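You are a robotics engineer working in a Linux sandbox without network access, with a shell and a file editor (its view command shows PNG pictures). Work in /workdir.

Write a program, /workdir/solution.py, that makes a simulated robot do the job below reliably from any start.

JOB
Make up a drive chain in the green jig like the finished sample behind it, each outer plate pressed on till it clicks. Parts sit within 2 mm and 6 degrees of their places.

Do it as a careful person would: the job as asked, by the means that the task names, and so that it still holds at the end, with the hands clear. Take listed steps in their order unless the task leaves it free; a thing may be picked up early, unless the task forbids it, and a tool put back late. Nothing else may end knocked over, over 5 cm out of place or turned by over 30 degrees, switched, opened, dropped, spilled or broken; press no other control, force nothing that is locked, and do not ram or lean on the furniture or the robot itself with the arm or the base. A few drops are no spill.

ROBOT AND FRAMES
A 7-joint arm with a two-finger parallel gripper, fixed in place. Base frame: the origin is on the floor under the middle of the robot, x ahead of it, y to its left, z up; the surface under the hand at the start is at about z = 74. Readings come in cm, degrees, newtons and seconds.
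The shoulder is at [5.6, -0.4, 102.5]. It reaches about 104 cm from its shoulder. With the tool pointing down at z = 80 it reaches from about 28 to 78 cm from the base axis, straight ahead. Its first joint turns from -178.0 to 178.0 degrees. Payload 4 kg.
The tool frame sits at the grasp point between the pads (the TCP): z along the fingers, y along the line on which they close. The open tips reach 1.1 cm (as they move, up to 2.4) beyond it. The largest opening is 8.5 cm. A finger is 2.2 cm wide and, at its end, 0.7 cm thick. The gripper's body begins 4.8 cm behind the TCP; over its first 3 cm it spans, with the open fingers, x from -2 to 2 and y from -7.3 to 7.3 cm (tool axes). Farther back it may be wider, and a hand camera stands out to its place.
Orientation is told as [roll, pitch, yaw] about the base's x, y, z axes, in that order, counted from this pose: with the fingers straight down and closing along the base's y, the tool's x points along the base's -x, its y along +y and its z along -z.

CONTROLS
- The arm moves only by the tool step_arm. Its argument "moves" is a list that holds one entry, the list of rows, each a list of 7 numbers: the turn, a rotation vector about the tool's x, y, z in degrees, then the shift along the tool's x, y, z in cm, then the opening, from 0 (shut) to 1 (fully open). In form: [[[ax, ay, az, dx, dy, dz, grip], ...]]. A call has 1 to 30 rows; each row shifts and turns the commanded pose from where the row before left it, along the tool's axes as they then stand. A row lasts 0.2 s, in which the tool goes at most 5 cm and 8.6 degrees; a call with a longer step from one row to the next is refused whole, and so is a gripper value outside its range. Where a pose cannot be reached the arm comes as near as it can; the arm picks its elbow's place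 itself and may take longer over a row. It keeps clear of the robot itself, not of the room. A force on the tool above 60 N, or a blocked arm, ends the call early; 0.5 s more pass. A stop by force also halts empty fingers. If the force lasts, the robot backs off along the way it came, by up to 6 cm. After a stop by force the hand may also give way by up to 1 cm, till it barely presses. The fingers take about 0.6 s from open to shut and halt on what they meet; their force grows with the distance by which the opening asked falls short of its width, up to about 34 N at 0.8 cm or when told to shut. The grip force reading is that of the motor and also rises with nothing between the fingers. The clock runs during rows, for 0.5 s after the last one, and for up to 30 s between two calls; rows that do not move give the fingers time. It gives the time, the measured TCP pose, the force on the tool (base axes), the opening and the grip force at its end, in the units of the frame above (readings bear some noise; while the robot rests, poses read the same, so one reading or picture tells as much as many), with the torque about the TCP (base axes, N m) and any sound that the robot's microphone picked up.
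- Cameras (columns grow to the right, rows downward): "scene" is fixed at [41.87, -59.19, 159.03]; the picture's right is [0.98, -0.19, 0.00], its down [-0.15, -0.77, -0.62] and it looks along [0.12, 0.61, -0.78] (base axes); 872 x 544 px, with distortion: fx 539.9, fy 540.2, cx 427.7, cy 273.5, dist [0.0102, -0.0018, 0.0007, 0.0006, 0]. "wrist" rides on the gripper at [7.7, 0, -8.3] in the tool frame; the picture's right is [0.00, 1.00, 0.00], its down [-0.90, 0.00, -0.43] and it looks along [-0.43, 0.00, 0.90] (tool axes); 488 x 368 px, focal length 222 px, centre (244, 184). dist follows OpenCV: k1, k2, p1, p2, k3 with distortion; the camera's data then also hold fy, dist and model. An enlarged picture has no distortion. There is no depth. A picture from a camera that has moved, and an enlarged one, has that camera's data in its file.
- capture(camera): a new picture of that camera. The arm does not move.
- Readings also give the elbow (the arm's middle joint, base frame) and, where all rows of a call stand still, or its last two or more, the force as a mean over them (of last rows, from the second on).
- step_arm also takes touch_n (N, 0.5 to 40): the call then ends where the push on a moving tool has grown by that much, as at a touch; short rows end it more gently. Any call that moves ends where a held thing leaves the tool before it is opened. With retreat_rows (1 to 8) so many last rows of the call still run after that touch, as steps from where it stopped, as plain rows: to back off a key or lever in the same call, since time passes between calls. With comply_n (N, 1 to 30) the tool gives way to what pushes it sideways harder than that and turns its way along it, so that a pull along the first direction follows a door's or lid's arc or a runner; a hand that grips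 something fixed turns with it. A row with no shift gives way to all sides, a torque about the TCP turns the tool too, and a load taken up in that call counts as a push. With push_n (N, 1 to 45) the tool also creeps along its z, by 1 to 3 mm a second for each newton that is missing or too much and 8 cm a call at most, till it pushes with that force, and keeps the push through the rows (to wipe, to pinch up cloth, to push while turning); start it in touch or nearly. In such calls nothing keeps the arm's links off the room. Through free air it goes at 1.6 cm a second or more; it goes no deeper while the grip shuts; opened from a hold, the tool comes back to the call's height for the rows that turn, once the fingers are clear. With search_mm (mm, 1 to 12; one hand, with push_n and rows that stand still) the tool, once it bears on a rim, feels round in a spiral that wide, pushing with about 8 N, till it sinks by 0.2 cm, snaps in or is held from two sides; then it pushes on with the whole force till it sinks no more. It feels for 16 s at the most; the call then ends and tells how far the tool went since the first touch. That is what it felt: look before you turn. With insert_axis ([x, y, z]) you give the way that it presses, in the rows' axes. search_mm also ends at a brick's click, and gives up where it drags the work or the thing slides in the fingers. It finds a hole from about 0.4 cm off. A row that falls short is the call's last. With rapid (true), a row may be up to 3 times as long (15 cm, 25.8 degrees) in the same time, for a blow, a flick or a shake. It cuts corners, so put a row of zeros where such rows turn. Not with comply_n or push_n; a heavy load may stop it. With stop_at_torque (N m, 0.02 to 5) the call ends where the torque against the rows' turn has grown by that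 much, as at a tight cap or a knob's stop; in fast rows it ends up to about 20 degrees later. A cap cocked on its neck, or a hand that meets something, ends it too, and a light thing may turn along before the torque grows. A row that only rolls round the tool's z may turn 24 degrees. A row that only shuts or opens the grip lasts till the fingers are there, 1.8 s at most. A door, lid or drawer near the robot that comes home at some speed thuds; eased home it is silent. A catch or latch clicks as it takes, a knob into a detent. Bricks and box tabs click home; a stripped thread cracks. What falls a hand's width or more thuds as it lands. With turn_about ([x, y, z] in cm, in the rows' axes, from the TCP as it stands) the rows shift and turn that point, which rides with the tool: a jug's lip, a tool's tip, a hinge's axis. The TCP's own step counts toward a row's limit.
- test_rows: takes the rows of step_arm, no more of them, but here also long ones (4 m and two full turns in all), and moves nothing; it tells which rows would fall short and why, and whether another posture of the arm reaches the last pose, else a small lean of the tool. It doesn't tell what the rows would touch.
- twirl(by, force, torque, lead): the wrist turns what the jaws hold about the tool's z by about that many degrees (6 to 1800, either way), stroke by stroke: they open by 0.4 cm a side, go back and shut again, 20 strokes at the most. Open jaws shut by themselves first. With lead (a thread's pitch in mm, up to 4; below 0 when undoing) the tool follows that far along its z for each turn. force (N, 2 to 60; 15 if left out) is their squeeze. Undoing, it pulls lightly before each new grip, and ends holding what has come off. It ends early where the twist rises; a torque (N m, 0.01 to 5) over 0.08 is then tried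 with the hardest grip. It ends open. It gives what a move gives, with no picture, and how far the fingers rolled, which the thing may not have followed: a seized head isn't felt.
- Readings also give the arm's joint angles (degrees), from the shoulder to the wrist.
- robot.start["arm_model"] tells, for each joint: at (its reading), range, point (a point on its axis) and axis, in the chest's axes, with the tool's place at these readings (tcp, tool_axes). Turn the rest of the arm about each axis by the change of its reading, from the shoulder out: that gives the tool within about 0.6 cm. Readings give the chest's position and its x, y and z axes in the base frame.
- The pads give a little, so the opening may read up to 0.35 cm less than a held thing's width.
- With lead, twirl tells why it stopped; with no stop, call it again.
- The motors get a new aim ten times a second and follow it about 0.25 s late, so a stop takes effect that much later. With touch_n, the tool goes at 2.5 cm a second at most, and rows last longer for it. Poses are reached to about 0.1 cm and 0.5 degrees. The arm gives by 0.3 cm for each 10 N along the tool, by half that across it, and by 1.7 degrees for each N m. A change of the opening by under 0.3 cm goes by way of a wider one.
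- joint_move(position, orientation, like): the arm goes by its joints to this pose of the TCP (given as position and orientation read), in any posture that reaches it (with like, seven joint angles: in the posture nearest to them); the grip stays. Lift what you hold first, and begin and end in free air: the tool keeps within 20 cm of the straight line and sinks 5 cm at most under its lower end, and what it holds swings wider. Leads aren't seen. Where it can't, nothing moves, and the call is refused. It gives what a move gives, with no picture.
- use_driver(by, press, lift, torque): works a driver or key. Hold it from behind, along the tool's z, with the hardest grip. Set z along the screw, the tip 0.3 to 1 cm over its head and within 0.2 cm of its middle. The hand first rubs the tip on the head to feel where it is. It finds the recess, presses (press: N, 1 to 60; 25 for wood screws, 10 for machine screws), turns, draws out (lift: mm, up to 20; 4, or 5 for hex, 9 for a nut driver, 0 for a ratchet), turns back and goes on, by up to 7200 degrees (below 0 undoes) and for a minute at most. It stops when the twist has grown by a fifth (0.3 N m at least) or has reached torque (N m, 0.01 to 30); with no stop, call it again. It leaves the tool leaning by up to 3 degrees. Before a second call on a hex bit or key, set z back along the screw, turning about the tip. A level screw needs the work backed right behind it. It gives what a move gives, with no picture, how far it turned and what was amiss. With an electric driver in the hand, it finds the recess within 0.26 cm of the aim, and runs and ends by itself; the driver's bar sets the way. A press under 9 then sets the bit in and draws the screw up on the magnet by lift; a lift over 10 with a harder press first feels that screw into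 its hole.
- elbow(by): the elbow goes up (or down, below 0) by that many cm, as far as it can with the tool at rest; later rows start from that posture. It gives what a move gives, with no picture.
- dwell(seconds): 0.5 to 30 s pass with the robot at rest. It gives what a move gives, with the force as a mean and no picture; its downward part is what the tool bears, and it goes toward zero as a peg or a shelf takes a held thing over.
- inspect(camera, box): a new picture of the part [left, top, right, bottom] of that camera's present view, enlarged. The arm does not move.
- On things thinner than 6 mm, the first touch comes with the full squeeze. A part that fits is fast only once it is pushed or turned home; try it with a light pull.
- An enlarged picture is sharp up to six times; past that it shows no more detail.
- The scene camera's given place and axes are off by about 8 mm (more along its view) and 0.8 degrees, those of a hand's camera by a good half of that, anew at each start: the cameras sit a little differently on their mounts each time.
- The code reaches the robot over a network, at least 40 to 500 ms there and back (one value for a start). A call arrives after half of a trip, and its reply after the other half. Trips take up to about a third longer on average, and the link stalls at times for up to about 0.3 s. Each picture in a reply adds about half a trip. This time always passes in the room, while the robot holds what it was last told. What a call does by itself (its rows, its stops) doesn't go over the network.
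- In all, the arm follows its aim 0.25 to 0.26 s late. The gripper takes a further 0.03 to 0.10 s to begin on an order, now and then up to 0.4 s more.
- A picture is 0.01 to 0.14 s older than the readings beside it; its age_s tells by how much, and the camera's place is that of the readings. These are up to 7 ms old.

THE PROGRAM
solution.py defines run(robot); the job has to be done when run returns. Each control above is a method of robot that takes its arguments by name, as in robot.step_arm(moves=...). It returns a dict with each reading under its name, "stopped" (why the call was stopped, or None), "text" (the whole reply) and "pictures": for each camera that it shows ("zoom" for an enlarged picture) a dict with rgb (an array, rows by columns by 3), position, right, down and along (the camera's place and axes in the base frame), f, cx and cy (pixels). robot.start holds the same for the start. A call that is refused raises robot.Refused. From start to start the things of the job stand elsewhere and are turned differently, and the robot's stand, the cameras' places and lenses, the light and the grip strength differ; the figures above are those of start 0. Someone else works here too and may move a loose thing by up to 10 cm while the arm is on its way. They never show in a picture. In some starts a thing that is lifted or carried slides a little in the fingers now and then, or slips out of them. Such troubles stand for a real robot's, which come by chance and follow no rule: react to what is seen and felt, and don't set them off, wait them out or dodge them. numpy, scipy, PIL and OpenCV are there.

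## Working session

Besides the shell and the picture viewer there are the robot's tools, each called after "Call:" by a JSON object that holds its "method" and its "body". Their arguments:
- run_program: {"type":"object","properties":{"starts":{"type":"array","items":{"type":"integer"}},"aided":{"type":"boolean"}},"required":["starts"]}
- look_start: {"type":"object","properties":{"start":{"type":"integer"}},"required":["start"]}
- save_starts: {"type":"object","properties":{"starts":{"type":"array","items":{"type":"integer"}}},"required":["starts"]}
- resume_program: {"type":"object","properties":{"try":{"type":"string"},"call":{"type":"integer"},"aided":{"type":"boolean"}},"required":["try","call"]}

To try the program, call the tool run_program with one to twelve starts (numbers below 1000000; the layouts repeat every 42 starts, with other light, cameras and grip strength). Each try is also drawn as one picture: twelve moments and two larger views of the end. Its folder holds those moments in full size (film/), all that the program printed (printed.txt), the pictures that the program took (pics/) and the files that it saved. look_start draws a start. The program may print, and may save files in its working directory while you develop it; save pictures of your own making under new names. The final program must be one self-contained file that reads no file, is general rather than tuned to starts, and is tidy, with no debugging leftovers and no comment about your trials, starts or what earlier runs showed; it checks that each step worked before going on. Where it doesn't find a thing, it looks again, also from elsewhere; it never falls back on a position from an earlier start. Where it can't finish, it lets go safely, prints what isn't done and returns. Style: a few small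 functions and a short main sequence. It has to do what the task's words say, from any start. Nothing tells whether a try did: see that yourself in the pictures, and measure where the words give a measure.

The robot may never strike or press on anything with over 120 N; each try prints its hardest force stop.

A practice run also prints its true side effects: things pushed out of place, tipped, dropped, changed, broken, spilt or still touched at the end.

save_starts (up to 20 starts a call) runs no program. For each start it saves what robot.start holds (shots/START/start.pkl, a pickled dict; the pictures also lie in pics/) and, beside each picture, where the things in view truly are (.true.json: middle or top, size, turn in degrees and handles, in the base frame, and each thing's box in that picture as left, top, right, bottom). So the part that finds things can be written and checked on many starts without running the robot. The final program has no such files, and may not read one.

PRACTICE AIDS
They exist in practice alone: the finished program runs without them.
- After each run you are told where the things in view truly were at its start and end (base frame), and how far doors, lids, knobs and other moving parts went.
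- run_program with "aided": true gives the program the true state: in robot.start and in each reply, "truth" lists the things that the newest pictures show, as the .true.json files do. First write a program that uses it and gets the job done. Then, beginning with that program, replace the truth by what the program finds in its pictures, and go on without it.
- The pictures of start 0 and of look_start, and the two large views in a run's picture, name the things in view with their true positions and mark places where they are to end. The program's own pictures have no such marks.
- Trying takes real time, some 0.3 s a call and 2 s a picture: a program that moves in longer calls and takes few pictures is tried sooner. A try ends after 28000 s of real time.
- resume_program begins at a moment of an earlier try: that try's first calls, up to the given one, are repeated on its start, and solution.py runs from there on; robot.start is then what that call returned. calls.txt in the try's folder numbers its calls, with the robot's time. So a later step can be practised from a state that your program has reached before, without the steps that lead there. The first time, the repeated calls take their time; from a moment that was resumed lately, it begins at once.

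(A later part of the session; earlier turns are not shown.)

```bash
cd /workdir; cat solution.py | sed -n 1,500p
```

```text
"""Make up a roller chain in the jig: pin links first, then roller links, then the outer plates.

Poses are 4x4 matrices, lengths are in cm and angles in degrees. A part's frame lies in the middle
of its underside, x along it. The jig's frame lies on the table under the middle pocket, x along
the chain and y toward the finished sample.
"""
from collections import Counter, namedtuple
from functools import partial
from itertools import combinations, product

import cv2
import numpy as np
from numpy.linalg import inv, norm
from scipy.optimize import least_squares
from scipy.spatial.transform import Rotation

TABLE_Z = 74.0
PITCH = 1.905
PLATE = 0.23                        # thickness of every side plate
POCKET_Z, WALL_Z = 2.4, 2.64        # pocket floor and rim above the table
LABEL = np.array([0, -2.39, 0.82])  # middle of the yellow label in the jig's frame
LABEL_HALF = np.array([12.0, 0.66])
SAMPLE_Y = 15.0                     # the finished sample's line in the jig's frame
RAIL_Z, RIB_Z = 0.3, 1.2            # foot and rib of the rail that the outer plates lie on
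TIP = 2.41                          # the fingertips reach this far past the TCP
FULL_OPENING, EMPTY = 8.5, 0.3      # shut to less than EMPTY, the fingers hold nothing
FINGER_ROW = 215                    # the fingers show below this row of the wrist picture
SHOULDER = np.array([6.0, 0.0, 102.5])
REACH, HAND = 72.4, 30.95           # shoulder to wrist, wrist to TCP
CRUISE_Z = TABLE_Z + 10.5           # TCP height that clears everything on the table
DOWN = np.diag([-1.0, 1.0, -1.0, 1.0])


class Trouble(Exception):
    """The job cannot go on."""


class Mishap(Exception):
    """A step failed in a way that another try may mend."""


# ---------------------------------------------------------------- geometry

def shift(x=0.0, y=0.0, z=0.0):
    pose = np.eye(4)
    pose[:3, 3] = x, y, z
    return pose


def turn(yaw=0.0, pitch=0.0, roll=0.0):
    pose = np.eye(4)
    pose[:3, :3] = Rotation.from_euler('ZYX', [yaw, pitch, roll], degrees=True).as_matrix()
    return pose


def poses_from(numbers):
    """Poses from rows of x, y, z, yaw, pitch, roll."""
    poses = np.tile(np.eye(4), (len(numbers), 1, 1))
    poses[:, :3, :3] = Rotation.from_euler('ZYX', numbers[:, 3:], degrees=True).as_matrix()
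    poses[:, :3, 3] = numbers[:, :3]
    return poses


def numbers_of(pose):
    return np.r_[pose[:3, 3], Rotation.from_matrix(pose[:3, :3]).as_euler('ZYX', degrees=True)]


def apply(pose, points):
    """The points moved by a pose, or by each of a stack of poses."""
    points = np.asarray(points, float)
    moved = points.reshape(-1, 3) @ np.swapaxes(pose[..., :3, :3], -1, -2) + pose[..., None, :3, 3]
    return moved.reshape(pose.shape[:-2] + points.shape)


def wrap(angle, period=360):
    return (angle + period / 2) % period - period / 2


def heading(vector):
    return np.degrees(np.arctan2(vector[1], vector[0]))


def apart(a, b):
    """Level distance between two poses."""
    return norm(a[:2, 3] - b[:2, 3])


def are_alike(a, b):
    """Whether two poses are within about 20 degrees and 1.6 cm of each other."""
    return (abs(a - b) < [0.33, 0.33, 0.33, 1.6]).all()


def lean_of(tool):
    """How far a tool leans from pointing straight down."""
    return np.degrees(np.arccos(np.clip(-tool[2, 2], -1, 1)))


def corners(low, high):
    return np.array(list(product(*zip(low, high))), float)


# ---------------------------------------------------------------- pictures

class View:
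    """A picture and where its camera stood."""

    def __init__(self, picture, mount):
        axes = np.column_stack([picture['right'], picture['down'], picture['along']])
        self.told = shift(*picture['position'])
        self.told[:3, :3] = Rotation.from_matrix(axes).as_matrix()
        self.pose = self.told @ mount
        self.rgb = picture['rgb'].astype(np.float32)
        self.image = np.log(self.rgb + 12)      # where edges are looked for
        self.heed = 1.0                         # how much each pixel's edge counts
        self.f = picture['f']
        self.centre = np.array([picture['cx'], picture['cy']]) - 0.5

    def project(self, points):
        seen = apply(inv(self.pose), points)
        return seen[..., :2] / np.maximum(seen[..., 2:], 0.01) * self.f + self.centre

    def on_plane(self, pixels, z):
        flat = (np.asarray(pixels, float) - self.centre) / self.f
        rays = np.concatenate([flat, np.ones_like(flat[..., :1])], -1) @ self.pose[:3, :3].T
        return self.pose[:3, 3] + rays * (z - self.pose[2, 3]) / np.minimum(rays[..., 2:], -0.01)

    def scale(self, point):
        """Pixels to the cm at that point."""
        return self.f / max(apply(inv(self.pose), point)[2], 1.0)

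    def tints(self):
        """How green, yellow and blue each pixel is beside the grey table, and how bright."""
        smooth = cv2.GaussianBlur(self.rgb, (0, 0), 0.7)
        lit = smooth[smooth.sum(2) > np.percentile(smooth.sum(2), 35)]
        r, g, b = np.moveaxis(smooth / np.median(lit, axis=0), 2, 0)
        level = (r + g + b) / 3
        green = np.minimum(g - r, 2 * (g - b)) / (level + 0.15)
        yellow = (np.minimum(r, 1.2 * g) - b) / (level + 0.15)
        blue = (b - np.maximum(r, g)) / (level + 0.15)
        return green, yellow, blue, level


def table_grid(xs, ys, z):
    return np.stack(np.meshgrid(xs, ys, [z], indexing='ij'), -1)[:, :, 0]


def spot_jig(view):
    """The best fit of a green base with a yellow strip in a picture: (score, pose)."""
    tints = [np.clip(tint / full - 0.3, 0, 1) for tint, full in zip(view.tints(), (0.2, 0.5))]

    def from_above(grid):
        pixels = np.clip(view.project(grid), -9, 9999).astype(np.float32)
        return [cv2.remap(tint, pixels, None, cv2.INTER_LINEAR) for tint in tints]

    span, near = np.arange(-100, 100, 0.5), np.arange(-16, 16.1, 0.4)
    green, yellow = from_above(table_grid(span, span, TABLE_Z))
    both = cv2.GaussianBlur(cv2.blur(green, (9, 9)) * cv2.blur(yellow, (9, 9)), (0, 0), 10)
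    i, j = np.unravel_index(both.argmax(), both.shape)
    grid = table_grid(span[i] + np.arange(-28, 28, 0.4), span[j] + np.arange(-28, 28, 0.4),
                      TABLE_Z + LABEL[2])
    green, yellow = from_above(grid)
    best = (0.0, None)
    for yaw in range(0, 360, 3):
        x, y, _ = np.moveaxis(apply(turn(-yaw), table_grid(near, near, 0)), 2, 0)
        base = (abs(x) < 14.4) & (abs(y) < 3.4)
        strip = (abs(x) < LABEL_HALF[0]) & (abs(y - LABEL[1]) < LABEL_HALF[1])
        frame = base & ~strip & ((abs(x) > 12) | (abs(y) > 1.3))
        around = (abs(x) < 16) & (abs(y) < 5) & ~base
        scores = [cv2.filter2D(tint, -1, np.float32(inside / inside.sum() - around / around.sum()))
                  for tint, inside in ((green, frame), (yellow, strip))]
        score = np.sqrt(np.maximum(scores[0], 0) * np.maximum(scores[1], 0))
        i, j = np.unravel_index(score.argmax(), score.shape)
        if score[i, j] > best[0]:
            best = (score[i, j], shift(*grid[i, j, :2], TABLE_Z) @ turn(yaw))
    return best


# ---------------------------------------------------------------- the parts and their looks

def strokes(points, aside=0.0):
    """Edge pieces between successive points: start, end and sideways offset of a round flank."""
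    return np.column_stack([points[:-1], points[1:], np.full(len(points) - 1, aside)])


def arc(x, y, z, radius, start, end, pieces):
    angles = np.radians(np.linspace(start, end, pieces + 1))
    return strokes([x, y, z] + radius * np.column_stack([np.cos(angles), np.sin(angles), 0 * angles]))


def both_ends(*edges):
    half = np.vstack(edges)
    return np.vstack([half, half * [-1, -1, 1, -1, -1, 1, 1]])


def outline(lobe, waist, z):
    """The edge of a side plate."""
    bend = ((PITCH / 2) ** 2 + waist ** 2 - lobe ** 2) / (2 * (lobe - waist))
    past = np.degrees(np.arcsin(PITCH / 2 / (bend + lobe)))
    return both_ends(arc(PITCH / 2, 0, z, lobe, -90 - past, 90 + past, 20),
                     arc(0, waist + bend, z, bend, -90 - past, -90 + past, 6))


def ring(radius, z):
    return arc(PITCH / 2, 0, z, radius, 0, 360, 16)


def flanks(radius, low, high):
    axis = np.linspace([PITCH / 2, 0, low], [PITCH / 2, 0, high], 7)
    return np.vstack([strokes(axis, radius), strokes(axis, -radius)])


def body(lobe, waist, plates, *others):
    """All edges of a part, each followed by whether it shows past the plates along each sightline."""
    rims = [outline(lobe, waist, z + up) for z in plates for up in (0, PLATE)]
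    edges = np.vstack([*rims, both_ends(*others)])
    rays = SIGHTLINES[:, None] * np.geomspace(0.08, 3, 25)[:, None]
    x, y, z = np.moveaxis((edges[:, None, None, :3] + edges[:, None, None, 3:6]) / 2 + rays, -1, 0)
    radius = np.hypot(abs(x) - PITCH / 2, y)
    inside = (radius > 0.33) & (radius < lobe - 0.02) | (abs(x) < 0.6) & (abs(y) < waist - 0.02)
    inside &= np.any([abs(z - low - PLATE / 2) < 0.11 for low in plates], axis=0)
    return np.hstack([edges, ~inside.any(-1)])


# lobe: radius of the ends; width: what the fingers hold; pinch: height at which they hold it;
# lifts: fingertip heights over its underside, best first; lead: how far it sinks into its place;
# slack: how far short of that it counts as engaged; usual: the score of a good match;
# rim, marks: its outline and its other edges when it stands upright; body: its edges however it lies
Kind = namedtuple('Kind', 'name lobe height width pinch lifts lead slack usual rim marks body')
SIGHTLINES = np.float32(Rotation.random(400, 0).apply([0, 0, 1]))
PIN_LINK = Kind('pin link', 0.77, 2.24, 0.6, 1.9, (0.6, 1.0, 0.35, 1.5), 0.24, 0.14, 0.72,
                outline(0.77, 0.59, PLATE), both_ends(ring(0.2, 2.24), flanks(0.3, 0.4, 2.1)),
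                body(0.77, 0.59, [0], ring(0.22, 2.24), flanks(0.3, 0.4, 2.1)))
ROLLER_LINK = Kind('roller link', 0.9, 1.43, 1.8, 1.35, (0.4, 0.2, 0.6, 1.0), 2.0, 0.5, 0.85,
                   outline(0.9, 0.69, 1.43), both_ends(ring(0.325, 1.43)),
                   body(0.9, 0.69, [0, 1.2], ring(0.325, 0), ring(0.325, 1.43), flanks(0.6, 0.3, 1.13)))
OUTER_PLATE = Kind('outer plate', 0.77, PLATE, 1.54, PLATE, (-0.24, 0.04), 0.58, 0.42, 1.13,
                   outline(0.77, 0.59, PLATE), both_ends(ring(0.315, PLATE)),
                   body(0.77, 0.59, [0], ring(0.315, 0), ring(0.315, PLATE)))


def edge_field(view, blur):
    """Each pixel's edge direction as a doubled angle, scaled by the contrast round about."""
    smooth = cv2.GaussianBlur(view.image, (0, 0), blur)
    across, down = (cv2.Sobel(smooth, -1, *order) * blur / 8 for order in ((1, 0), (0, 1)))
    strength = (across ** 2 + down ** 2).mean(2)
    field = np.dstack([(across ** 2 - down ** 2).mean(2), (2 * across * down).mean(2)])
    around = 0.5 * strength + cv2.GaussianBlur(strength, (0, 0), 3 * blur) + 0.02 ** 2
    return field * (view.heed / around)[..., None]


def agreement(field, spots, normals):
    """How clearly an edge runs through each pixel across its normal, both given as complex numbers."""
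    seen = cv2.remap(field, np.float32(spots.real), np.float32(spots.imag), cv2.INTER_LINEAR)
    return ((seen[..., 0] - 1j * seen[..., 1]) * normals ** 2).real


def narrow_down(view, scale, sought, known):
    """Makes a view blind to edges that are long and straight, of the wrong colour or of known parts."""
    field = edge_field(view, max(0.1 * scale, 1))
    normals = np.exp(0.5j * np.angle(cv2.GaussianBlur(field, (0, 0), 0.15 * scale) @ [1, 1j]))
    rows, columns = np.indices(normals.shape)
    goes_on = [np.mean([agreement(field, columns + 1j * (rows + normals * way * cm * scale), normals)
                        for cm in (1.2, 1.8, 2.4, 3)], axis=0) for way in (-1, 1)]
    view.heed = np.float32(np.clip(1.4 - 2 * np.maximum(*goes_on), 0, 1))
    if sought is OUTER_PLATE:
        _, yellow, _, level = view.tints()
        brass = np.uint8((yellow > 0.25) | (level > 1.8))
        view.heed *= cv2.dilate(brass, np.ones([int(0.3 * scale) | 1] * 2))
    for kind, pose in known:
        pieces = view.project(apply(pose, kind.body[:, :6].reshape(-1, 2, 3)))
        cv2.polylines(view.heed, np.int32(pieces.clip(-9999, 9999)), False, 0, int(0.25 * scale) + 1)


def edge_scores(view, field, edges, poses):
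    """For each pose, how well the picture bears out the edges: near 0 for no likeness."""
    seen_from = np.float32((inv(view.pose) @ poses)[:, :3])
    ends = np.float32(np.vstack([edges[:, :6].reshape(-1, 3).T, np.ones(2 * len(edges))]))
    x, y, z = np.moveaxis(seen_from @ ends, 1, 0)
    pixels = (x + 1j * y) * (view.f / z) + complex(*view.centre)
    start, end = pixels[:, 0::2], pixels[:, 1::2]
    normal = 1j * (end - start) / (abs(end - start) + 1e-6)
    spots = (start + end) / 2 + normal * np.float32(edges[:, 6]) * (view.f / z[:, 0::2])
    if edges.shape[1] == 7:
        return agreement(field, spots, normal).mean(1)
    eye = -np.einsum('nij,ni->nj', seen_from[:, :, :3], seen_from[:, :, 3])
    shown = np.float32(edges[:, 7:].T)[(eye @ SIGHTLINES.T).argmax(1)]
    lengths = shown * abs(end - start) * z[:, 0::2] / view.f
    return (agreement(field, spots, normal) * lengths).sum(1) / (lengths.sum(1) + 5)


def match(views, edges, guess, spread, tries=3000, roll=0):
    """The best pose within ±spread (x, y, z, yaw, pitch, roll) of a guess: (score, pose)."""
    random = np.random.default_rng(0)
    spread = np.array(spread, float)
    offsets = random.uniform(-1, 1, (tries, 6)) * spread
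    offsets[0] = 0
    for blur, keep in ((0.11, 60), (0.07, 30), (0.045, 15), (0.03, 8), (0.022, 4)):
        if blur > spread[0] / 6:
            continue
        fields = [edge_field(view, max(blur * view.scale(guess[:3, 3]), 0.9)) for view in views]
        for step in (1.2, 0.7, 0.4):
            poses = guess @ poses_from(offsets) @ turn(roll=roll)
            some = edges[::3] if len(offsets) > 10000 else edges
            scores = np.mean([edge_scores(*seen, some, poses) for seen in zip(views, fields)], axis=0)
            best = offsets[np.argsort(-scores)[:keep]]
            noise = random.normal(0, blur * step, (360, 6)) * [1, 1, 1, 40, 40, 40]
            offsets = np.vstack([best, np.clip(best[np.arange(360) % keep] + noise, -spread, spread)])
    return scores.max(), guess @ poses_from(best)[0] @ turn(roll=roll)


def recognise(views, kind, guess, spread, tries=6000):
    """How like a part of this kind the pictures are near the guess (1 is a good match), and its pose."""
    score, pose = match(views, np.vstack([kind.rim, kind.marks]), guess, spread, tries)
    return score / kind.usual, pose


def recognise_anyhow(views, kind, middle, reach):
    """The score and pose of the best match near a point for a part in any attitude."""
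    half = kind.height / 2
    edges = kind.body.copy()
    edges[:, [2, 5]] -= half
    attitudes = (0, 0, 1.2, (30, 50)), (98, 0.35, 0.15, (3, 10)), (85, 0, 0.9, (30, 40))
    found = [match(views, edges, shift(*middle) @ shift(z=-sink), (reach, reach, rise, 180, *tilts),
                   12000, roll) for roll, sink, rise, tilts in attitudes]
    _, pose = max(found, key=lambda each: each[0])
    for spread in (0.7, 0.3):
        score, pose = match(views, edges, pose, np.repeat([spread, 50 * spread], 3), 2000)
    return score, pose @ turn(roll=180 * (pose[2, 2] < 0 and kind is not PIN_LINK)) @ shift(z=-half)


# ---------------------------------------------------------------- the arm

def reachable(pose):
    return 28 < norm(apply(pose, [0, 0, -HAND]) - SHOULDER) <= REACH


def bearing(pose):
    return heading(pose[:2, 3] - SHOULDER[:2])


def within_reach(pose, ahead=0.0):
    """The tool pose leant outward as far as the arm needs, about a point so far ahead of the TCP."""
    pivot = shift(*apply(pose, [0, 0, ahead]))
    pivot = pivot @ turn(bearing(pivot))
    leant = (pivot @ turn(pitch=-lean) @ inv(pivot) @ pose for lean in range(60))
    return next(filter(reachable, leant), pose)


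def raised(pose):
    return within_reach(shift(z=max(0.0, CRUISE_Z - pose[2, 3])) @ pose)


def viewpoint(target, distance):
    return within_reach(target @ DOWN @ shift(z=-distance), distance)


class Arm:
    """Moves the tool to poses in the base frame and takes pictures with the wrist camera."""

    def __init__(self, robot):
        self.robot = robot
        self.mount = np.eye(4)      # the wrist camera's true pose relative to the one it is told at
        self.opening = FULL_OPENING
        self.clicks = 0
        self.note(robot.start)
        self.first_pose = self.pose

    def note(self, reply):
        self.reply = reply
        self.clicks += 'snap' in reply['text']
        self.pose = shift(*reply['position']) @ turn(*reply['orientation'][::-1]) @ DOWN

    def unwind(self):
        """Brings the elbow up and the last joint to where it has room both ways."""
        angle = float(bearing(self.pose))
        position = apply(shift(*SHOULDER) @ turn(angle), [45, 0, 2]).tolist()
        self.note(self.robot.joint_move(position=position, orientation=[0, 0, angle - 90],
                                        like=[angle, 25, 0, 80, 0, 75, 90]))

    def play(self, rows, **options):
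        """Runs rows of turn and shift; tells whether something stopped them."""
        rows = [[*map(float, row), self.opening / FULL_OPENING] for row in rows]
        for first in range(0, len(rows), 30):
            self.note(self.robot.step_arm(moves=[rows[first:first + 30]], **options))
            if self.reply['stopped']:
                return True
        return False

    def turns_to(self, goal):
        """The tool's turns to a pose, the way round that the last joint allows, and where that ends."""
        angles = Rotation.from_matrix((inv(self.pose) @ goal)[:3, :3]).as_euler('XYZ', degrees=True)
        joint = self.reply['joint angles'][6] - wrap(bearing(goal) - bearing(self.pose))
        end = wrap(joint - angles[2])
        return np.r_[angles[:2], joint - end], end

    def move(self, goal, step=3.0, **options):
        """Goes straight to a pose; tells whether something stopped the move."""
        angles, way = self.turns_to(goal)[0], (inv(self.pose) @ goal)[:3, 3]
        count = int(max(norm(way) / step, abs(angles).sum() / 8)) + 1
        shares = np.linspace(0, 1, count + 1)[:, None]
        turned = Rotation.from_euler('XYZ', shares * angles, degrees=True)
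        back = turned[:-1].inv()
        rows = np.hstack([np.degrees((back * turned[1:]).as_rotvec()), back.apply([way / count] * count)])
        return self.play(rows, **options)

    def travel(self, goal):
        """Goes to a pose by way of the cruising height."""
        for pose in (raised(self.pose), raised(goal), goal):
            if not np.allclose(pose, self.pose, atol=0.02) and self.move(pose):
                return

    def settle(self, goal):
        """Closes in on a pose nearby."""
        for _ in range(5):
            error = inv(self.pose) @ goal
            if abs(error[:2, 3]).max() < 0.06 and abs(error[2, 3]) < 0.15 and error.trace() > 3.9998:
                return
            self.move(goal, step=1.0, comply_n=25)

    def grip(self, opening):
        self.opening = opening
        self.play([np.zeros(6)])

    def holds(self):
        return self.opening == 0 and self.reply['grip_width'] > EMPTY

    def look(self, at=None, radius=3.5):
        """The wrist camera's whole view, or the surroundings of a pose enlarged."""
        if at is None:
            return View(self.robot.capture(camera='wrist')['pictures']['wrist'], self.mount)
        camera = self.robot.start['pictures']['wrist']
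        whole = View(camera, self.mount)
        whole.pose = self.pose @ inv(self.first_pose) @ whole.pose
        size = np.array(camera['rgb'].shape[1::-1])
        half = size / 2 * np.clip(2 * radius * whole.scale(at[:3, 3]) / size[1], 1 / 6, 1)
        middle = np.clip(whole.project(at[:3, 3]), half, size - half)
        box = [int(edge) for edge in np.r_[middle - half, middle + half].round()]
        return View(self.robot.inspect(camera='wrist', box=box)['pictures']['zoom'], self.mount)


# ---------------------------------------------------------------- finding the jig

def label_end(jig, side):
    return jig @ shift(*LABEL) @ turn(side) @ shift(LABEL_HALF[0])


def sight_label(view, guess):
    """The pixel at which an end of the yellow label shows, or None."""
    path = [[-2.5, 1, 0], [0, 1, 0], [0, -1, 0], [-2.5, -1, 0]] * np.array([1, LABEL_HALF[1], 1])
    edges = np.vstack([strokes(np.linspace(a, b, 21)) for a, b in zip(path, path[1:])])
    view.image = np.dstack([np.maximum(view.rgb[..., :2].min(2) - view.rgb[..., 2], 0) / 150] * 3)
    score, pose = match([view], edges, guess, (1.8, 1.8, 0, 6, 0, 0))
    return view.project(pose[:3, 3]) if score > 0.8 else None


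def find_jig(arm):
    """The jig's rough pose, from the first pictures and then from right above it."""
    guesses = [spot_jig(View(picture, np.eye(4))) for picture in arm.robot.start['pictures'].values()]
    places = [pose for score, pose in sorted(guesses, key=lambda guess: -guess[0]) if score > 0.1]
    places += [turn(angle) @ shift(60, 0, TABLE_Z) @ turn(-90) for angle in (0, 35, -35)]
    for place in places:
        arm.travel(viewpoint(place, 22))
        score, jig = spot_jig(arm.look())
        if score > 0.2:
            return jig
    raise Trouble('the jig was not found')


def calibrate(arm, rough):
    """Sights the label's ends from near and far; sets the camera's mount and gives the jig's pose."""
    stations = [(0, 0, 21, (0, 180)), (12, 0, 9, (0,)), (0, -8, 18, (0, 180)), (-12, 0, 9, (180,))]
    sightings = []
    for spin, (x, y, distance, sides) in product((0, 180), stations):
        arm.travel(viewpoint(rough @ shift(*LABEL) @ shift(x, y) @ turn(spin), distance))
        for side in sides:
            view = arm.look(label_end(rough, side), 4)
            sightings.append((view, side, sight_label(view, label_end(rough, side))))
    sightings = [sighting for sighting in sightings if sighting[2] is not None]
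    if len(sightings) < 8:
        raise Trouble("the jig's label was not made out")

    def solution(numbers):
        return poses_from(numbers[None, :6])[0], rough @ shift(*numbers[6:8]) @ turn(numbers[8])

    def misses(numbers):
        mount, jig = solution(numbers)
        found = []
        for view, side, pixel in sightings:
            view.pose, point = view.told @ mount, label_end(jig, side)[:3, 3]
            found.append((view.project(point) - pixel) / view.scale(point))
        return np.r_[np.ravel(found), numbers[:6] * 0.01]

    fit = least_squares(misses, least_squares(misses, np.zeros(9)).x, loss='cauchy', f_scale=0.03)
    arm.mount, jig = solution(fit.x)
    return jig


# ---------------------------------------------------------------- finding the loose parts

Part = namedtuple('Part', 'kind pose')
```

```bash
cd /workdir; cat solution.py | sed -n 500,980p
```

```text
Part = namedtuple('Part', 'kind pose')
Box = namedtuple('Box', 'pose low high')


def block(pose, length, width, height):
    return Box(pose, np.array([-length / 2, -width / 2, 0]), np.array([length / 2, width / 2, height]))


def fixtures(jig):
    """The jig and the sample with its sign, as boxes."""
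    sample = jig @ shift(0, SAMPLE_Y)
    bolts = [block(base @ shift(x, y * side), 1.2, 1.2, 1.35)
             for base, y in ((jig, 2.4), (sample, 3.0)) for x in (-13.4, 13.4) for side in (-1, 1)]
    sign = block(jig @ shift(0, 17.3, 1.0) @ turn(roll=-23), 20.4, 0.4, 4.9)
    return [block(jig, 28.8, 6.8, LABEL[2]), block(jig, 24, 2.4, WALL_Z), block(sample, 28.9, 8, 0.8),
            block(sample, 22.8, 1.8, 3.1), sign] + bolts


def blobs(view, boxes):
    """Pixels at which something of a part's size stands out from the table and the blue rail."""
    _, yellow, blue, level = view.tints()
    level = np.uint8(np.clip(128 + 64 * np.log(level + 0.02), 0, 255))
    shade = (level - cv2.medianBlur(level, 61).astype(float)) / 64
    on_rail = cv2.dilate(np.uint8(blue > 0.2), np.ones((7, 7))) > 0
    odd = np.float32((yellow > 0.25) | (shade > 0.35) | (shade < -0.22) & ~on_rail)
    odd[FINGER_ROW:] = 0
    for box in boxes:
        rim = view.project(apply(box.pose, corners(box.low - 0.15, box.high + 0.15)))
        cv2.fillConvexPoly(odd, cv2.convexHull(np.int32(rim.clip(-9999, 9999))), 0)
    density = cv2.GaussianBlur(odd, (0, 0), 5)
    rows, columns = np.nonzero((density > 0.22) & (density == cv2.dilate(density, np.ones((21, 21)))))
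    return np.column_stack([columns, rows])[np.argsort(-density[rows, columns])]


def identify(view, pixel):
    """The part that lies about this pixel, on the table or on the rail, or None."""
    best, found = 0.65, None
    for kind, z in ((PIN_LINK, 0), (ROLLER_LINK, 0), (OUTER_PLATE, 0), (OUTER_PLATE, RIB_Z)):
        x, y, _ = view.on_plane(pixel, TABLE_Z + z + min(kind.height / 2, 0.7))
        likeness, pose = recognise([view], kind, shift(x, y, TABLE_Z + z), (1.8, 1.8, 0, 90, 0, 0))
        if likeness > best:
            best, found = likeness, Part(kind, pose)
    return found


def levelled(pose):
    """The pose laid flat on the surface under it, if it nearly is so."""
    x, y, z, yaw = numbers_of(pose)[:4]
    for level in TABLE_Z + np.array([0, RAIL_Z, LABEL[2], RIB_Z]):
        if abs(z - level) < 0.17 and lean_of(pose @ DOWN) < 5:
            return shift(x, y, level) @ turn(yaw)
    return pose


def is_upright(part):
    return lean_of(part.pose @ DOWN) < 0.01


class Bench:
    """What is known to lie on the table."""

    def __init__(self, arm, jig):
        self.arm, self.jig = arm, jig
        self.loose, self.fitted, self.first_seen = [], [], []
        self.mishaps = []       # places in the jig's frame near which a part went astray
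        self.tried = []         # tool poses of the grasps tried for the place now being filled
        self.found_again = None

    def boxes(self, without=None):
        """All that is in the hand's way."""
        boxes = fixtures(self.jig)
        for kind, pose in (part for part in self.loose + self.fitted if part is not without):
            boxes += [block(pose, PITCH + 2 * kind.lobe, 2 * kind.lobe, PLATE),
                      block(pose, PITCH + kind.width, kind.width, kind.height)]
        plates = [pose for kind, pose in self.first_seen if kind is OUTER_PLATE and pose[2, 3] > TABLE_Z + 1]
        for a, b in combinations(plates, 2):
            rail = shift(*(a + b)[:2, 3] / 2, TABLE_Z) @ turn(heading((a - b)[:2, 3]))
            boxes += [block(rail, apart(a, b) + 5.6, 3.2, RAIL_Z), block(rail, apart(a, b) + 5.6, 1.0, RIB_Z)]
        return boxes

    def scan(self, x, y, spin=0):
        """Looks down on a place in the jig's frame and notes the parts about it that are new."""
        place, known = self.jig @ shift(x, y) @ turn(spin), len(self.loose)
        self.arm.travel(viewpoint(place, 24))
        self.arm.grip(FULL_OPENING)
        view = self.arm.look()
        for pixel in blobs(view, fixtures(self.jig)):
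            spot = shift(*view.on_plane(pixel, TABLE_Z + 0.9))
            near = (abs((inv(place) @ spot)[:2, 3]) < (17, 36)).all()
            if near and all(apart(spot, part.pose) > 2.2 for part in self.loose + self.fitted):
                zoom = self.arm.look(spot)
                part = identify(zoom, zoom.project(spot[:3, 3]))
                if part and all(apart(part.pose, other.pose) > 1.4 for other in self.loose):
                    self.loose.append(part)
        return self.loose[known:]

    def survey(self):
        """Looks over the whole table anew."""
        self.loose = []
        for x in (-11, 11, 33, -33):
            self.scan(x, -2)
        self.first_seen = self.first_seen or list(self.loose)

    def look_round(self, kind, place, distance, radius):
        """Views of a place from four sides, narrowed down to what may be a stray part of this kind."""
        views = []
        for spin in (0, 90, 180, 270):
            self.arm.travel(viewpoint(place @ turn(spin), distance))
            views.append(self.arm.look(place, radius))
            narrow_down(views[-1], views[-1].scale(place[:3, 3]), kind, self.loose + self.fitted)
        return views

    def is_stray(self, kind, pose):
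        """Whether a part seen in this pose is neither one of the sample's nor known already."""
        x, y, _ = apply(inv(self.jig), pose[:3, 3])
        known = [other for like, other in self.loose + self.fitted if like is kind]
        return (abs(x) > 12.5 or abs(y - SAMPLE_Y) > 1.6) and all(apart(pose, other) > 1 for other in known)

    def leads(self, kind, x, y, least):
        """Rough poses of what may be a stray part near a place in the jig's frame, likeliest first."""
        fresh = self.scan(x, y)
        self.loose = self.loose[:len(self.loose) - len(fresh)]
        yield from (part.pose for part in fresh if part.kind is kind)
        views = self.look_round(kind, self.jig @ shift(x, y, 1), 18, 11)
        for dx, dy in sorted(product(range(-9, 10, 3), repeat=2), key=norm):
            over_jig = abs(x + dx) < 13 and abs(y + dy) < 2.5
            for z in (1.2, 3.6)[:1 + over_jig]:
                score, pose = recognise_anyhow(views, kind, apply(self.jig, [x + dx, y + dy, z]), 1.6)
                if score > least and self.is_stray(kind, pose):
                    yield pose

    def hunt(self, kind, x, y, least=0.27):
        """Looks for a part that went astray near a place in the jig's frame, however it lies."""
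        for lead in self.leads(kind, x, y, least - 0.06):
            middle = apply(lead, [0, 0, kind.height / 2])
            views = self.look_round(kind, self.jig @ shift(*apply(inv(self.jig), middle)), 10, 4.5)
            score, pose = recognise_anyhow(views, kind, np.maximum(middle, [-999, -999, TABLE_Z + 1.2]), 1.0)
            if score > least and self.is_stray(kind, pose):
                self.found_again = Part(kind, levelled(pose))
                self.loose.append(self.found_again)
                return


# ---------------------------------------------------------------- choosing a grasp

# tool: its pose in the part's frame; width: what the fingers shut on; opening: theirs on the way in;
# feel: the fingertips first feel for what the part lies on; square: it can be fitted as it is held
Grasp = namedtuple('Grasp', 'cost tool width opening feel square')


def hand_shape(width, opening):
    """The closing hand as blocks in the tool's frame: x from, x to, |y| from, |y| to, z down to."""
    side = opening / 2
    return np.array([[-1.1, 1.1, width / 2, side + 0.7, TIP - 0.1], [-0.8, 0.8, side, side + 1.4, 1.8],
                     [-1.6, 1.6, 0, side + 2.5, -0.9], [-1.6, 1.6, 0, side + 3.4, -1.5],
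                     [-2.1, 2.1, 0, side + 4.5, -2.8], [-2.2, 2.2, 0, 7.3, -4.3],
                     [-5.8, 10.4, 0, 2.6, -7.3], [-4.4, 4.4, 0, 4.9, -7.3]])


def fill(box):
    """Points all through a box."""
    spans = [np.linspace(a, b, int((b - a) / 0.4) + 2) for a, b in zip(box.low, box.high)]
    return apply(box.pose, np.stack(np.meshgrid(*spans), -1).reshape(-1, 3))


def is_clear(tool, shape, points, room=0.12):
    """Whether the hand keeps off the table and the points on its way in along its own axis."""
    (x0, x1, y0, y1, z1), up = shape.T, tool[2]
    lowest = np.minimum(x0 * up[0], x1 * up[0]) - y1 * abs(up[1]) + z1 * up[2] + up[3]
    if lowest.min() < TABLE_Z + room or not reachable(tool):
        return False
    for batch in np.split(points, [300, 1500]):
        x, y, z = apply(inv(tool), batch).T[..., None]
        if (np.max([x0 - x, x - x1, y0 - abs(y), abs(y) - y1, z - z1], axis=0) < room).any():
            return False
    return True


def ways_to_take(part):
    """Grasps of an upright part; only a square one, from above across it, serves to fit it."""
    kind = part.kind
    for spin, lean, (rank, lift), lobe in product(range(0, 360, 15), range(-50, 51, 5),
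                                                  enumerate(kind.lifts), (0, -1, 1)):
        along, across = abs(np.cos(np.radians(spin))), abs(np.sin(np.radians(spin)))
        slope, deep = np.tan(np.radians(abs(lean))), kind.pinch - lift
        near = -deep * slope
        far = min(deep / max(slope, 1e-6), 2.2 * np.hypot(1, slope) + near)
        if far - near < max(0.7, 1.7 * along * (lobe == 0)) or lobe and across > 0.55:
            continue
        side, thin = 1 if lean < 0 else -1, deep < PLATE
        corner = shift(lobe * PITCH / 2) @ turn(spin) @ shift(-side * (near + far) / 2, 0, lift)
        yield Grasp(rank + (abs(lean) / 4 + 6 * along * across) * (4 if thin else 1) + 20 * abs(lobe),
                    corner @ turn(pitch=lean) @ DOWN @ shift(-side * 1.1, 0, -TIP),
                    kind.width, max(kind.width, 1.0) + PITCH * across * (lobe == 0) + 0.9,
                    feel=thin, square=abs(lean) <= (0 if thin else 10) and spin % 180 == 0 and lobe == 0)


def ways_to_salvage(part):
    """Grasps of a part however it lies, good only for setting it down somewhere else."""
    kind, pose = part
    middle = inv(pose) @ shift(*apply(pose, [0, 0, kind.height / 2]))
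    pads = np.array(list(product(np.arange(-1.6, 1.7, 0.2), np.arange(-0.6, 1.3, 0.1))))
    for spin, lean, roll in product(range(0, 360, 10), range(-48, 49, 8), (0, -12, 12)):
        frame = middle @ turn(spin, lean, roll) @ DOWN
        skew = np.degrees(np.arcsin([abs(frame[2, 1]), abs(frame[:2, 1]).min()]))
        if skew[0] > 20:
            continue
        cost = abs(lean) / 6 + abs(roll) / 3 + skew.sum() / 3 + max(0, lean_of(frame) - 60) / 2
        x, y, z = apply(inv(frame), kind.body[:, :3]).T + [[0], [1], [0]] * kind.body[:, 6]
        on_pad = np.minimum(1.1 - abs(x - pads[:, :1]), pads[:, 1:] - z)
        sides = [np.where(on_pad > -0.15, sign * y, -9).max(1, keepdims=True) for sign in (1, -1)]
        holds = np.minimum(*(np.where(sign * y > side - 0.1, on_pad, -9).max(1)
                             for sign, side in zip((1, -1), sides)))
        for (aside, depth), hold, left, right in zip(pads, holds, *np.squeeze(sides)):
            if 0.1 < hold < 0.7 and left + right > 0.55:
                yield Grasp(cost + 25 * (0.7 - hold), frame @ shift(aside, (left - right) / 2, depth - TIP),
                            left + right, left + right + 0.8, feel=hold < 0.25, square=False)


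def home_of(arm, slot, tool):
    """The tool's pose when the part that it holds sits in its place; None if out of reach."""
    ways = (slot.pose @ turn(spin) @ tool for spin in (0, 180))
    ways = [way for way in ways if reachable(shift(z=slot.kind.lead) @ way)]
    return min(ways, key=lambda way: abs(arm.turns_to(way)[1]), default=None)


def plan_grasp(bench, part, slot, ways, room):
    """The easiest of these ways that the hand has room for, unlike those that failed; or None."""
    def wrist(grasp):
        return abs(bench.arm.turns_to(part.pose @ grasp.tool)[1])

    def rated(grasp):
        cost = grasp.cost + 8 * sum(are_alike(part.pose @ grasp.tool, other) for other in bench.tried)
        if grasp.square and home_of(bench.arm, slot, shift(z=0.6) @ grasp.tool) is not None:
            return grasp._replace(cost=cost - 20 + wrist(grasp) / 180)
        return grasp._replace(cost=cost, square=False)

    points = np.vstack([fill(box) for box in bench.boxes(without=part)])
    distances = norm(points - part.pose[:3, 3], axis=1)
    points = points[np.argsort(distances)[:(distances < 20).sum()]]
    for grasp in sorted(map(rated, ways(part)), key=lambda grasp: grasp.cost):
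        tool = part.pose @ grasp.tool
        if is_clear(tool, hand_shape(grasp.width, grasp.opening), points, room):
            if wrist(grasp) < 155 - lean_of(tool) * (not grasp.square):
                return grasp
    return None


def standing(held, spot):
    """The tool's pose that puts the held part on a spot, as upright as the hand's lean allows."""
    tool = spot @ inv(held.pose)
    pivot = shift(*spot[:3, 3]) @ turn(heading(tool[:2, 2]))
    tool = pivot @ turn(pitch=max(0, lean_of(tool) - 42)) @ inv(pivot) @ tool
    ends = np.vstack([apply(held.pose, held.kind.body[:, :3]), corners((-1.1, -1, TIP), (1.1, 1, TIP))])
    return shift(z=TABLE_Z - apply(tool, ends)[:, 2].min()) @ tool


def free_spot(bench, held):
    """A tool pose that stands the held part on the table with room all round it."""
    points = np.vstack([fill(box) for box in bench.boxes()])
    middle = bench.jig[:3, 3]
    spots = [shift(*(pose[:3, 3] + share * (middle - pose[:3, 3]))[:2], TABLE_Z)
             for _, pose in bench.first_seen for share in np.arange(0, 0.8, 0.1)]
    shape = hand_shape(held.kind.width, bench.arm.opening + 4)
    here, may_topple = bench.arm.pose, lean_of(inv(held.pose)) > 70
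    for room, spot in product((7, 5, 3.5), sorted(spots, key=lambda spot: apart(spot, here))):
        roomy = norm(points[:, :2] - spot[:2, 3], axis=1).min() > room
        if roomy and 38 < norm(spot[:2, 3] - SHOULDER[:2]) < 68:
            for swing in (0, 90, -90, 180):
                yaw = heading((here @ held.pose)[:2, 0]) + bearing(spot) - bearing(here) + swing
                tool = standing(held, spot @ turn(yaw))
                sideways = abs(wrap(heading(tool[:2, 2]) - bearing(spot), 180)) > 44
                if (sideways or not may_topple) and is_clear(tool, shape[2:], points):
                    return tool
    raise Trouble('there is no free spot on the table')


# ---------------------------------------------------------------- handling

FAR_PLACES = [(x, -14, 180) for x in (-40, -14, 14, 40)] + [(x, 23, 180) for x in (40, 14, -14, -40)]


def options(bench, slot):
    """The parts that may go into a place, with the ways and the room to grasp them, best first."""
    parts = sorted((part for part in bench.loose if part.kind is slot.kind),
                   key=lambda part: (part is not bench.found_again, apart(part.pose, slot.pose)))
    upright = [part for part in parts if is_upright(part)]
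    return ([(part, ways_to_salvage, 0.12) for part in parts if not is_upright(part)]
            + [(part, ways, 0.12) for ways in (ways_to_take, ways_to_salvage) for part in upright]
            + [(part, ways_to_salvage, 0.03) for part in parts])


def choose(bench, slot):
    """The part nearest to a place that the hand can get at, and its grasp; looks round if need be."""
    searches = [lambda: None, bench.survey] + [partial(bench.scan, *place) for place in FAR_PLACES]
    searches += [partial(bench.hunt, slot.kind, *place, least=0.2) for place in bench.mishaps[:-4:-1]]
    for search in searches:
        search()
        for part, ways, room in options(bench, slot):
            grasp = plan_grasp(bench, part, slot, ways, room)
            if grasp:
                return part, grasp
    raise Trouble(f'no {slot.kind.name} was found that the hand can get at')


def take(bench, part, grasp):
    """Looks closely at a part and lifts it; gives it in the tool's frame."""
    arm, (kind, pose) = bench.arm, part
    bench.loose = [other for other in bench.loose if other is not part]
    tool = pose @ grasp.tool
    bench.tried.append(tool)
    arm.travel(tool @ shift(z=-min(8, (CRUISE_Z - tool[2, 3]) / -tool[2, 2])))
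    arm.grip(grasp.opening)
    if is_upright(part):
        view = arm.look(pose @ shift(z=kind.height / 2))
        likeness, seen = recognise([view], kind, pose, (1.0, 1.0, 0, 20, 0, 0))
        if likeness > 0.65:
            pose, tool = seen, seen @ grasp.tool
        elif part is not bench.found_again:
            raise Mishap(f'the {kind.name} is not where it was seen')
    arm.move(tool @ shift(z=-2.6))
    arm.settle(tool @ shift(z=-2.6))
    if arm.move(tool, step=0.5, touch_n=6) and arm.pose[2, 3] > tool[2, 3] + 0.3:
        arm.move(arm.pose @ shift(z=-3))
        raise Mishap(f'the fingers met something on their way to the {kind.name}')
    arm.settle(tool)
    if grasp.feel and arm.move(shift(z=-0.5) @ arm.pose, step=0.1, touch_n=2):
        arm.move(shift(z=-0.8) @ arm.pose)      # bearing down, the tips do not ride over a thin plate
    held = inv(arm.pose) @ pose
    if grasp.square:
        held[:3, :3], held[1, 3] = grasp.tool[:3, :3].T, 0
    arm.grip(0)
    if not arm.holds():
        release(arm)
        raise Mishap(f'the fingers shut beside the {kind.name}')
    arm.move(shift(z=1) @ arm.pose, step=0.5)
    arm.move(arm.pose @ shift(z=-2.5))
    return Part(kind, held)


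def carry(arm, goal):
    if arm.holds():
        arm.travel(goal)
    if not arm.holds():
        raise Mishap('a part slipped out of the fingers')
    if norm(arm.pose[:3, 3] - goal[:3, 3]) > 1:
        raise Trouble('the arm could not get to where it was sent')


def release(arm):
    arm.grip(arm.reply['grip_width'] + 0.9)
    arm.move(arm.pose @ shift(z=-3), step=1.5)


def under_hand(bench):
    """The place under the fingertips, in the jig's frame."""
    return apply(inv(bench.jig) @ bench.arm.pose, [0, 0, TIP])[:2]


def set_down(bench, held):
    """Stands the held part on a free spot near the robot."""
    tool = free_spot(bench, held)
    carry(bench.arm, shift(z=1.2) @ tool)
    bench.arm.move(shift(z=-0.7) @ tool, step=0.2, touch_n=3)
    release(bench.arm)
    if not any(part.kind is held.kind for part in bench.scan(*under_hand(bench))):
        raise Mishap(f'the {held.kind.name} does not stand where it was put down')


def seat(arm, held, slot):
    """Lowers the held part into its place, feeling for it if it catches; tells whether it went in."""
    kind, home = slot.kind, home_of(arm, slot, inv(held.pose))
    if home is None:
        return False
    hover = shift(z=kind.lead + 0.6) @ home
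    carry(arm, hover)
    arm.settle(hover)
    arm.move(shift(z=-0.3) @ home, step=0.2, touch_n=4, comply_n=2)
    if arm.holds() and arm.pose[2, 3] > home[2, 3] + kind.slack:
        arm.play([np.zeros(6)] * 8, push_n=8, search_mm=3, insert_axis=list(-arm.pose[2, :3]))
    if arm.pose[2, 3] > home[2, 3] + kind.slack + 0.4:
        arm.move(shift(z=4) @ arm.pose, step=1.0)
        return False
    release(arm)
    return True


def sits(arm, slot):
    """Whether the part shows in its place, from where the hand is or from the other side."""
    for other_side in (False, True):
        if other_side:
            arm.travel(within_reach(raised(arm.pose) @ turn(180)))
        view = arm.look(slot.pose @ shift(z=slot.kind.height / 2))
        if match([view], slot.kind.rim, slot.pose, (0.18, 0.18, 0, 5, 0, 0), 600)[0] > 0.5:
            return True
    return False


def press(arm, slot):
    """Presses an outer plate on till it clicks, with the fingertips on either side of its pins."""
    top = slot.pose @ shift(z=PLATE)
    ways = [within_reach(top @ turn(spin) @ DOWN @ shift(z=-TIP), TIP) for spin in (0, 180)]
    home, clicks = min(ways, key=lambda way: abs(arm.turns_to(way)[1])), arm.clicks
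    arm.grip(0.85)
    arm.move(shift(z=1) @ home)
    arm.settle(shift(z=1) @ home)
    arm.move(shift(z=-0.3) @ home, step=0.2, touch_n=4, comply_n=2)
    for force in (15, 30, 45):
        if arm.clicks == clicks:
            arm.play([np.zeros(6)] * 4, push_n=force, comply_n=2)
    arm.move(shift(z=4) @ arm.pose, step=1.5)
    if arm.clicks == clicks:
        raise Trouble('an outer plate did not click')


def try_fitting(bench, slot):
    """One go at bringing a part into its place; tells whether it is there now."""
    arm, clicks = bench.arm, bench.arm.clicks
    part, grasp = choose(bench, slot)
    held = take(bench, part, grasp)
    if not (grasp.square and seat(arm, held, slot)):
        set_down(bench, held)
        return False
    if arm.clicks > clicks:
        return True
    if not sits(arm, slot):
        bench.loose.append(Part(slot.kind, slot.pose @ shift(z=slot.kind.slack)))
        return False
    if slot.kind is OUTER_PLATE:
        press(arm, slot)
    return True


def fit(bench, slot):
    """Fits a part; after a mishap it looks for the part where the hand is and tries again."""
    bench.tried.clear()
    for _ in range(12):
        try:
            if try_fitting(bench, slot):
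                bench.fitted.append(slot)
                return
        except Mishap as mishap:
            print('Trying again:', mishap)
            bench.mishaps.append(under_hand(bench))
            bench.hunt(slot.kind, *bench.mishaps[-1])
    raise Trouble(f'the next {slot.kind.name} could not be fitted')


def slots(jig):
    """Every part's place, in the order of assembly."""
    layers = (PIN_LINK, 4, POCKET_Z), (ROLLER_LINK, 5, WALL_Z), (OUTER_PLATE, 4, WALL_Z + ROLLER_LINK.height)
    return [Part(kind, jig @ shift(k * PITCH, 0, z))
            for kind, end, z in layers for k in range(-end, end + 1, 2)]


def withdraw(arm):
    """Puts down whatever is still held and takes the hand clear."""
    if arm.holds():
        arm.move(shift(z=TABLE_Z + TIP - arm.pose[2, 3]) @ arm.pose, step=0.3, touch_n=3)
        release(arm)
    arm.travel(within_reach(shift(z=10) @ raised(arm.pose)))


def run(robot):
    arm, to_do = Arm(robot), slots(np.eye(4))
    try:
        arm.unwind()
        bench = Bench(arm, calibrate(arm, find_jig(arm)))
        for slot in slots(bench.jig):
            fit(bench, slot)
            to_do.pop(0)
        print('The chain is made up.')
    except (Trouble, robot.Refused) as trouble:
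        print(f'Stopped: {trouble}. Not fitted:', dict(Counter(slot.kind.name for slot in to_do)))
    withdraw(arm)
```

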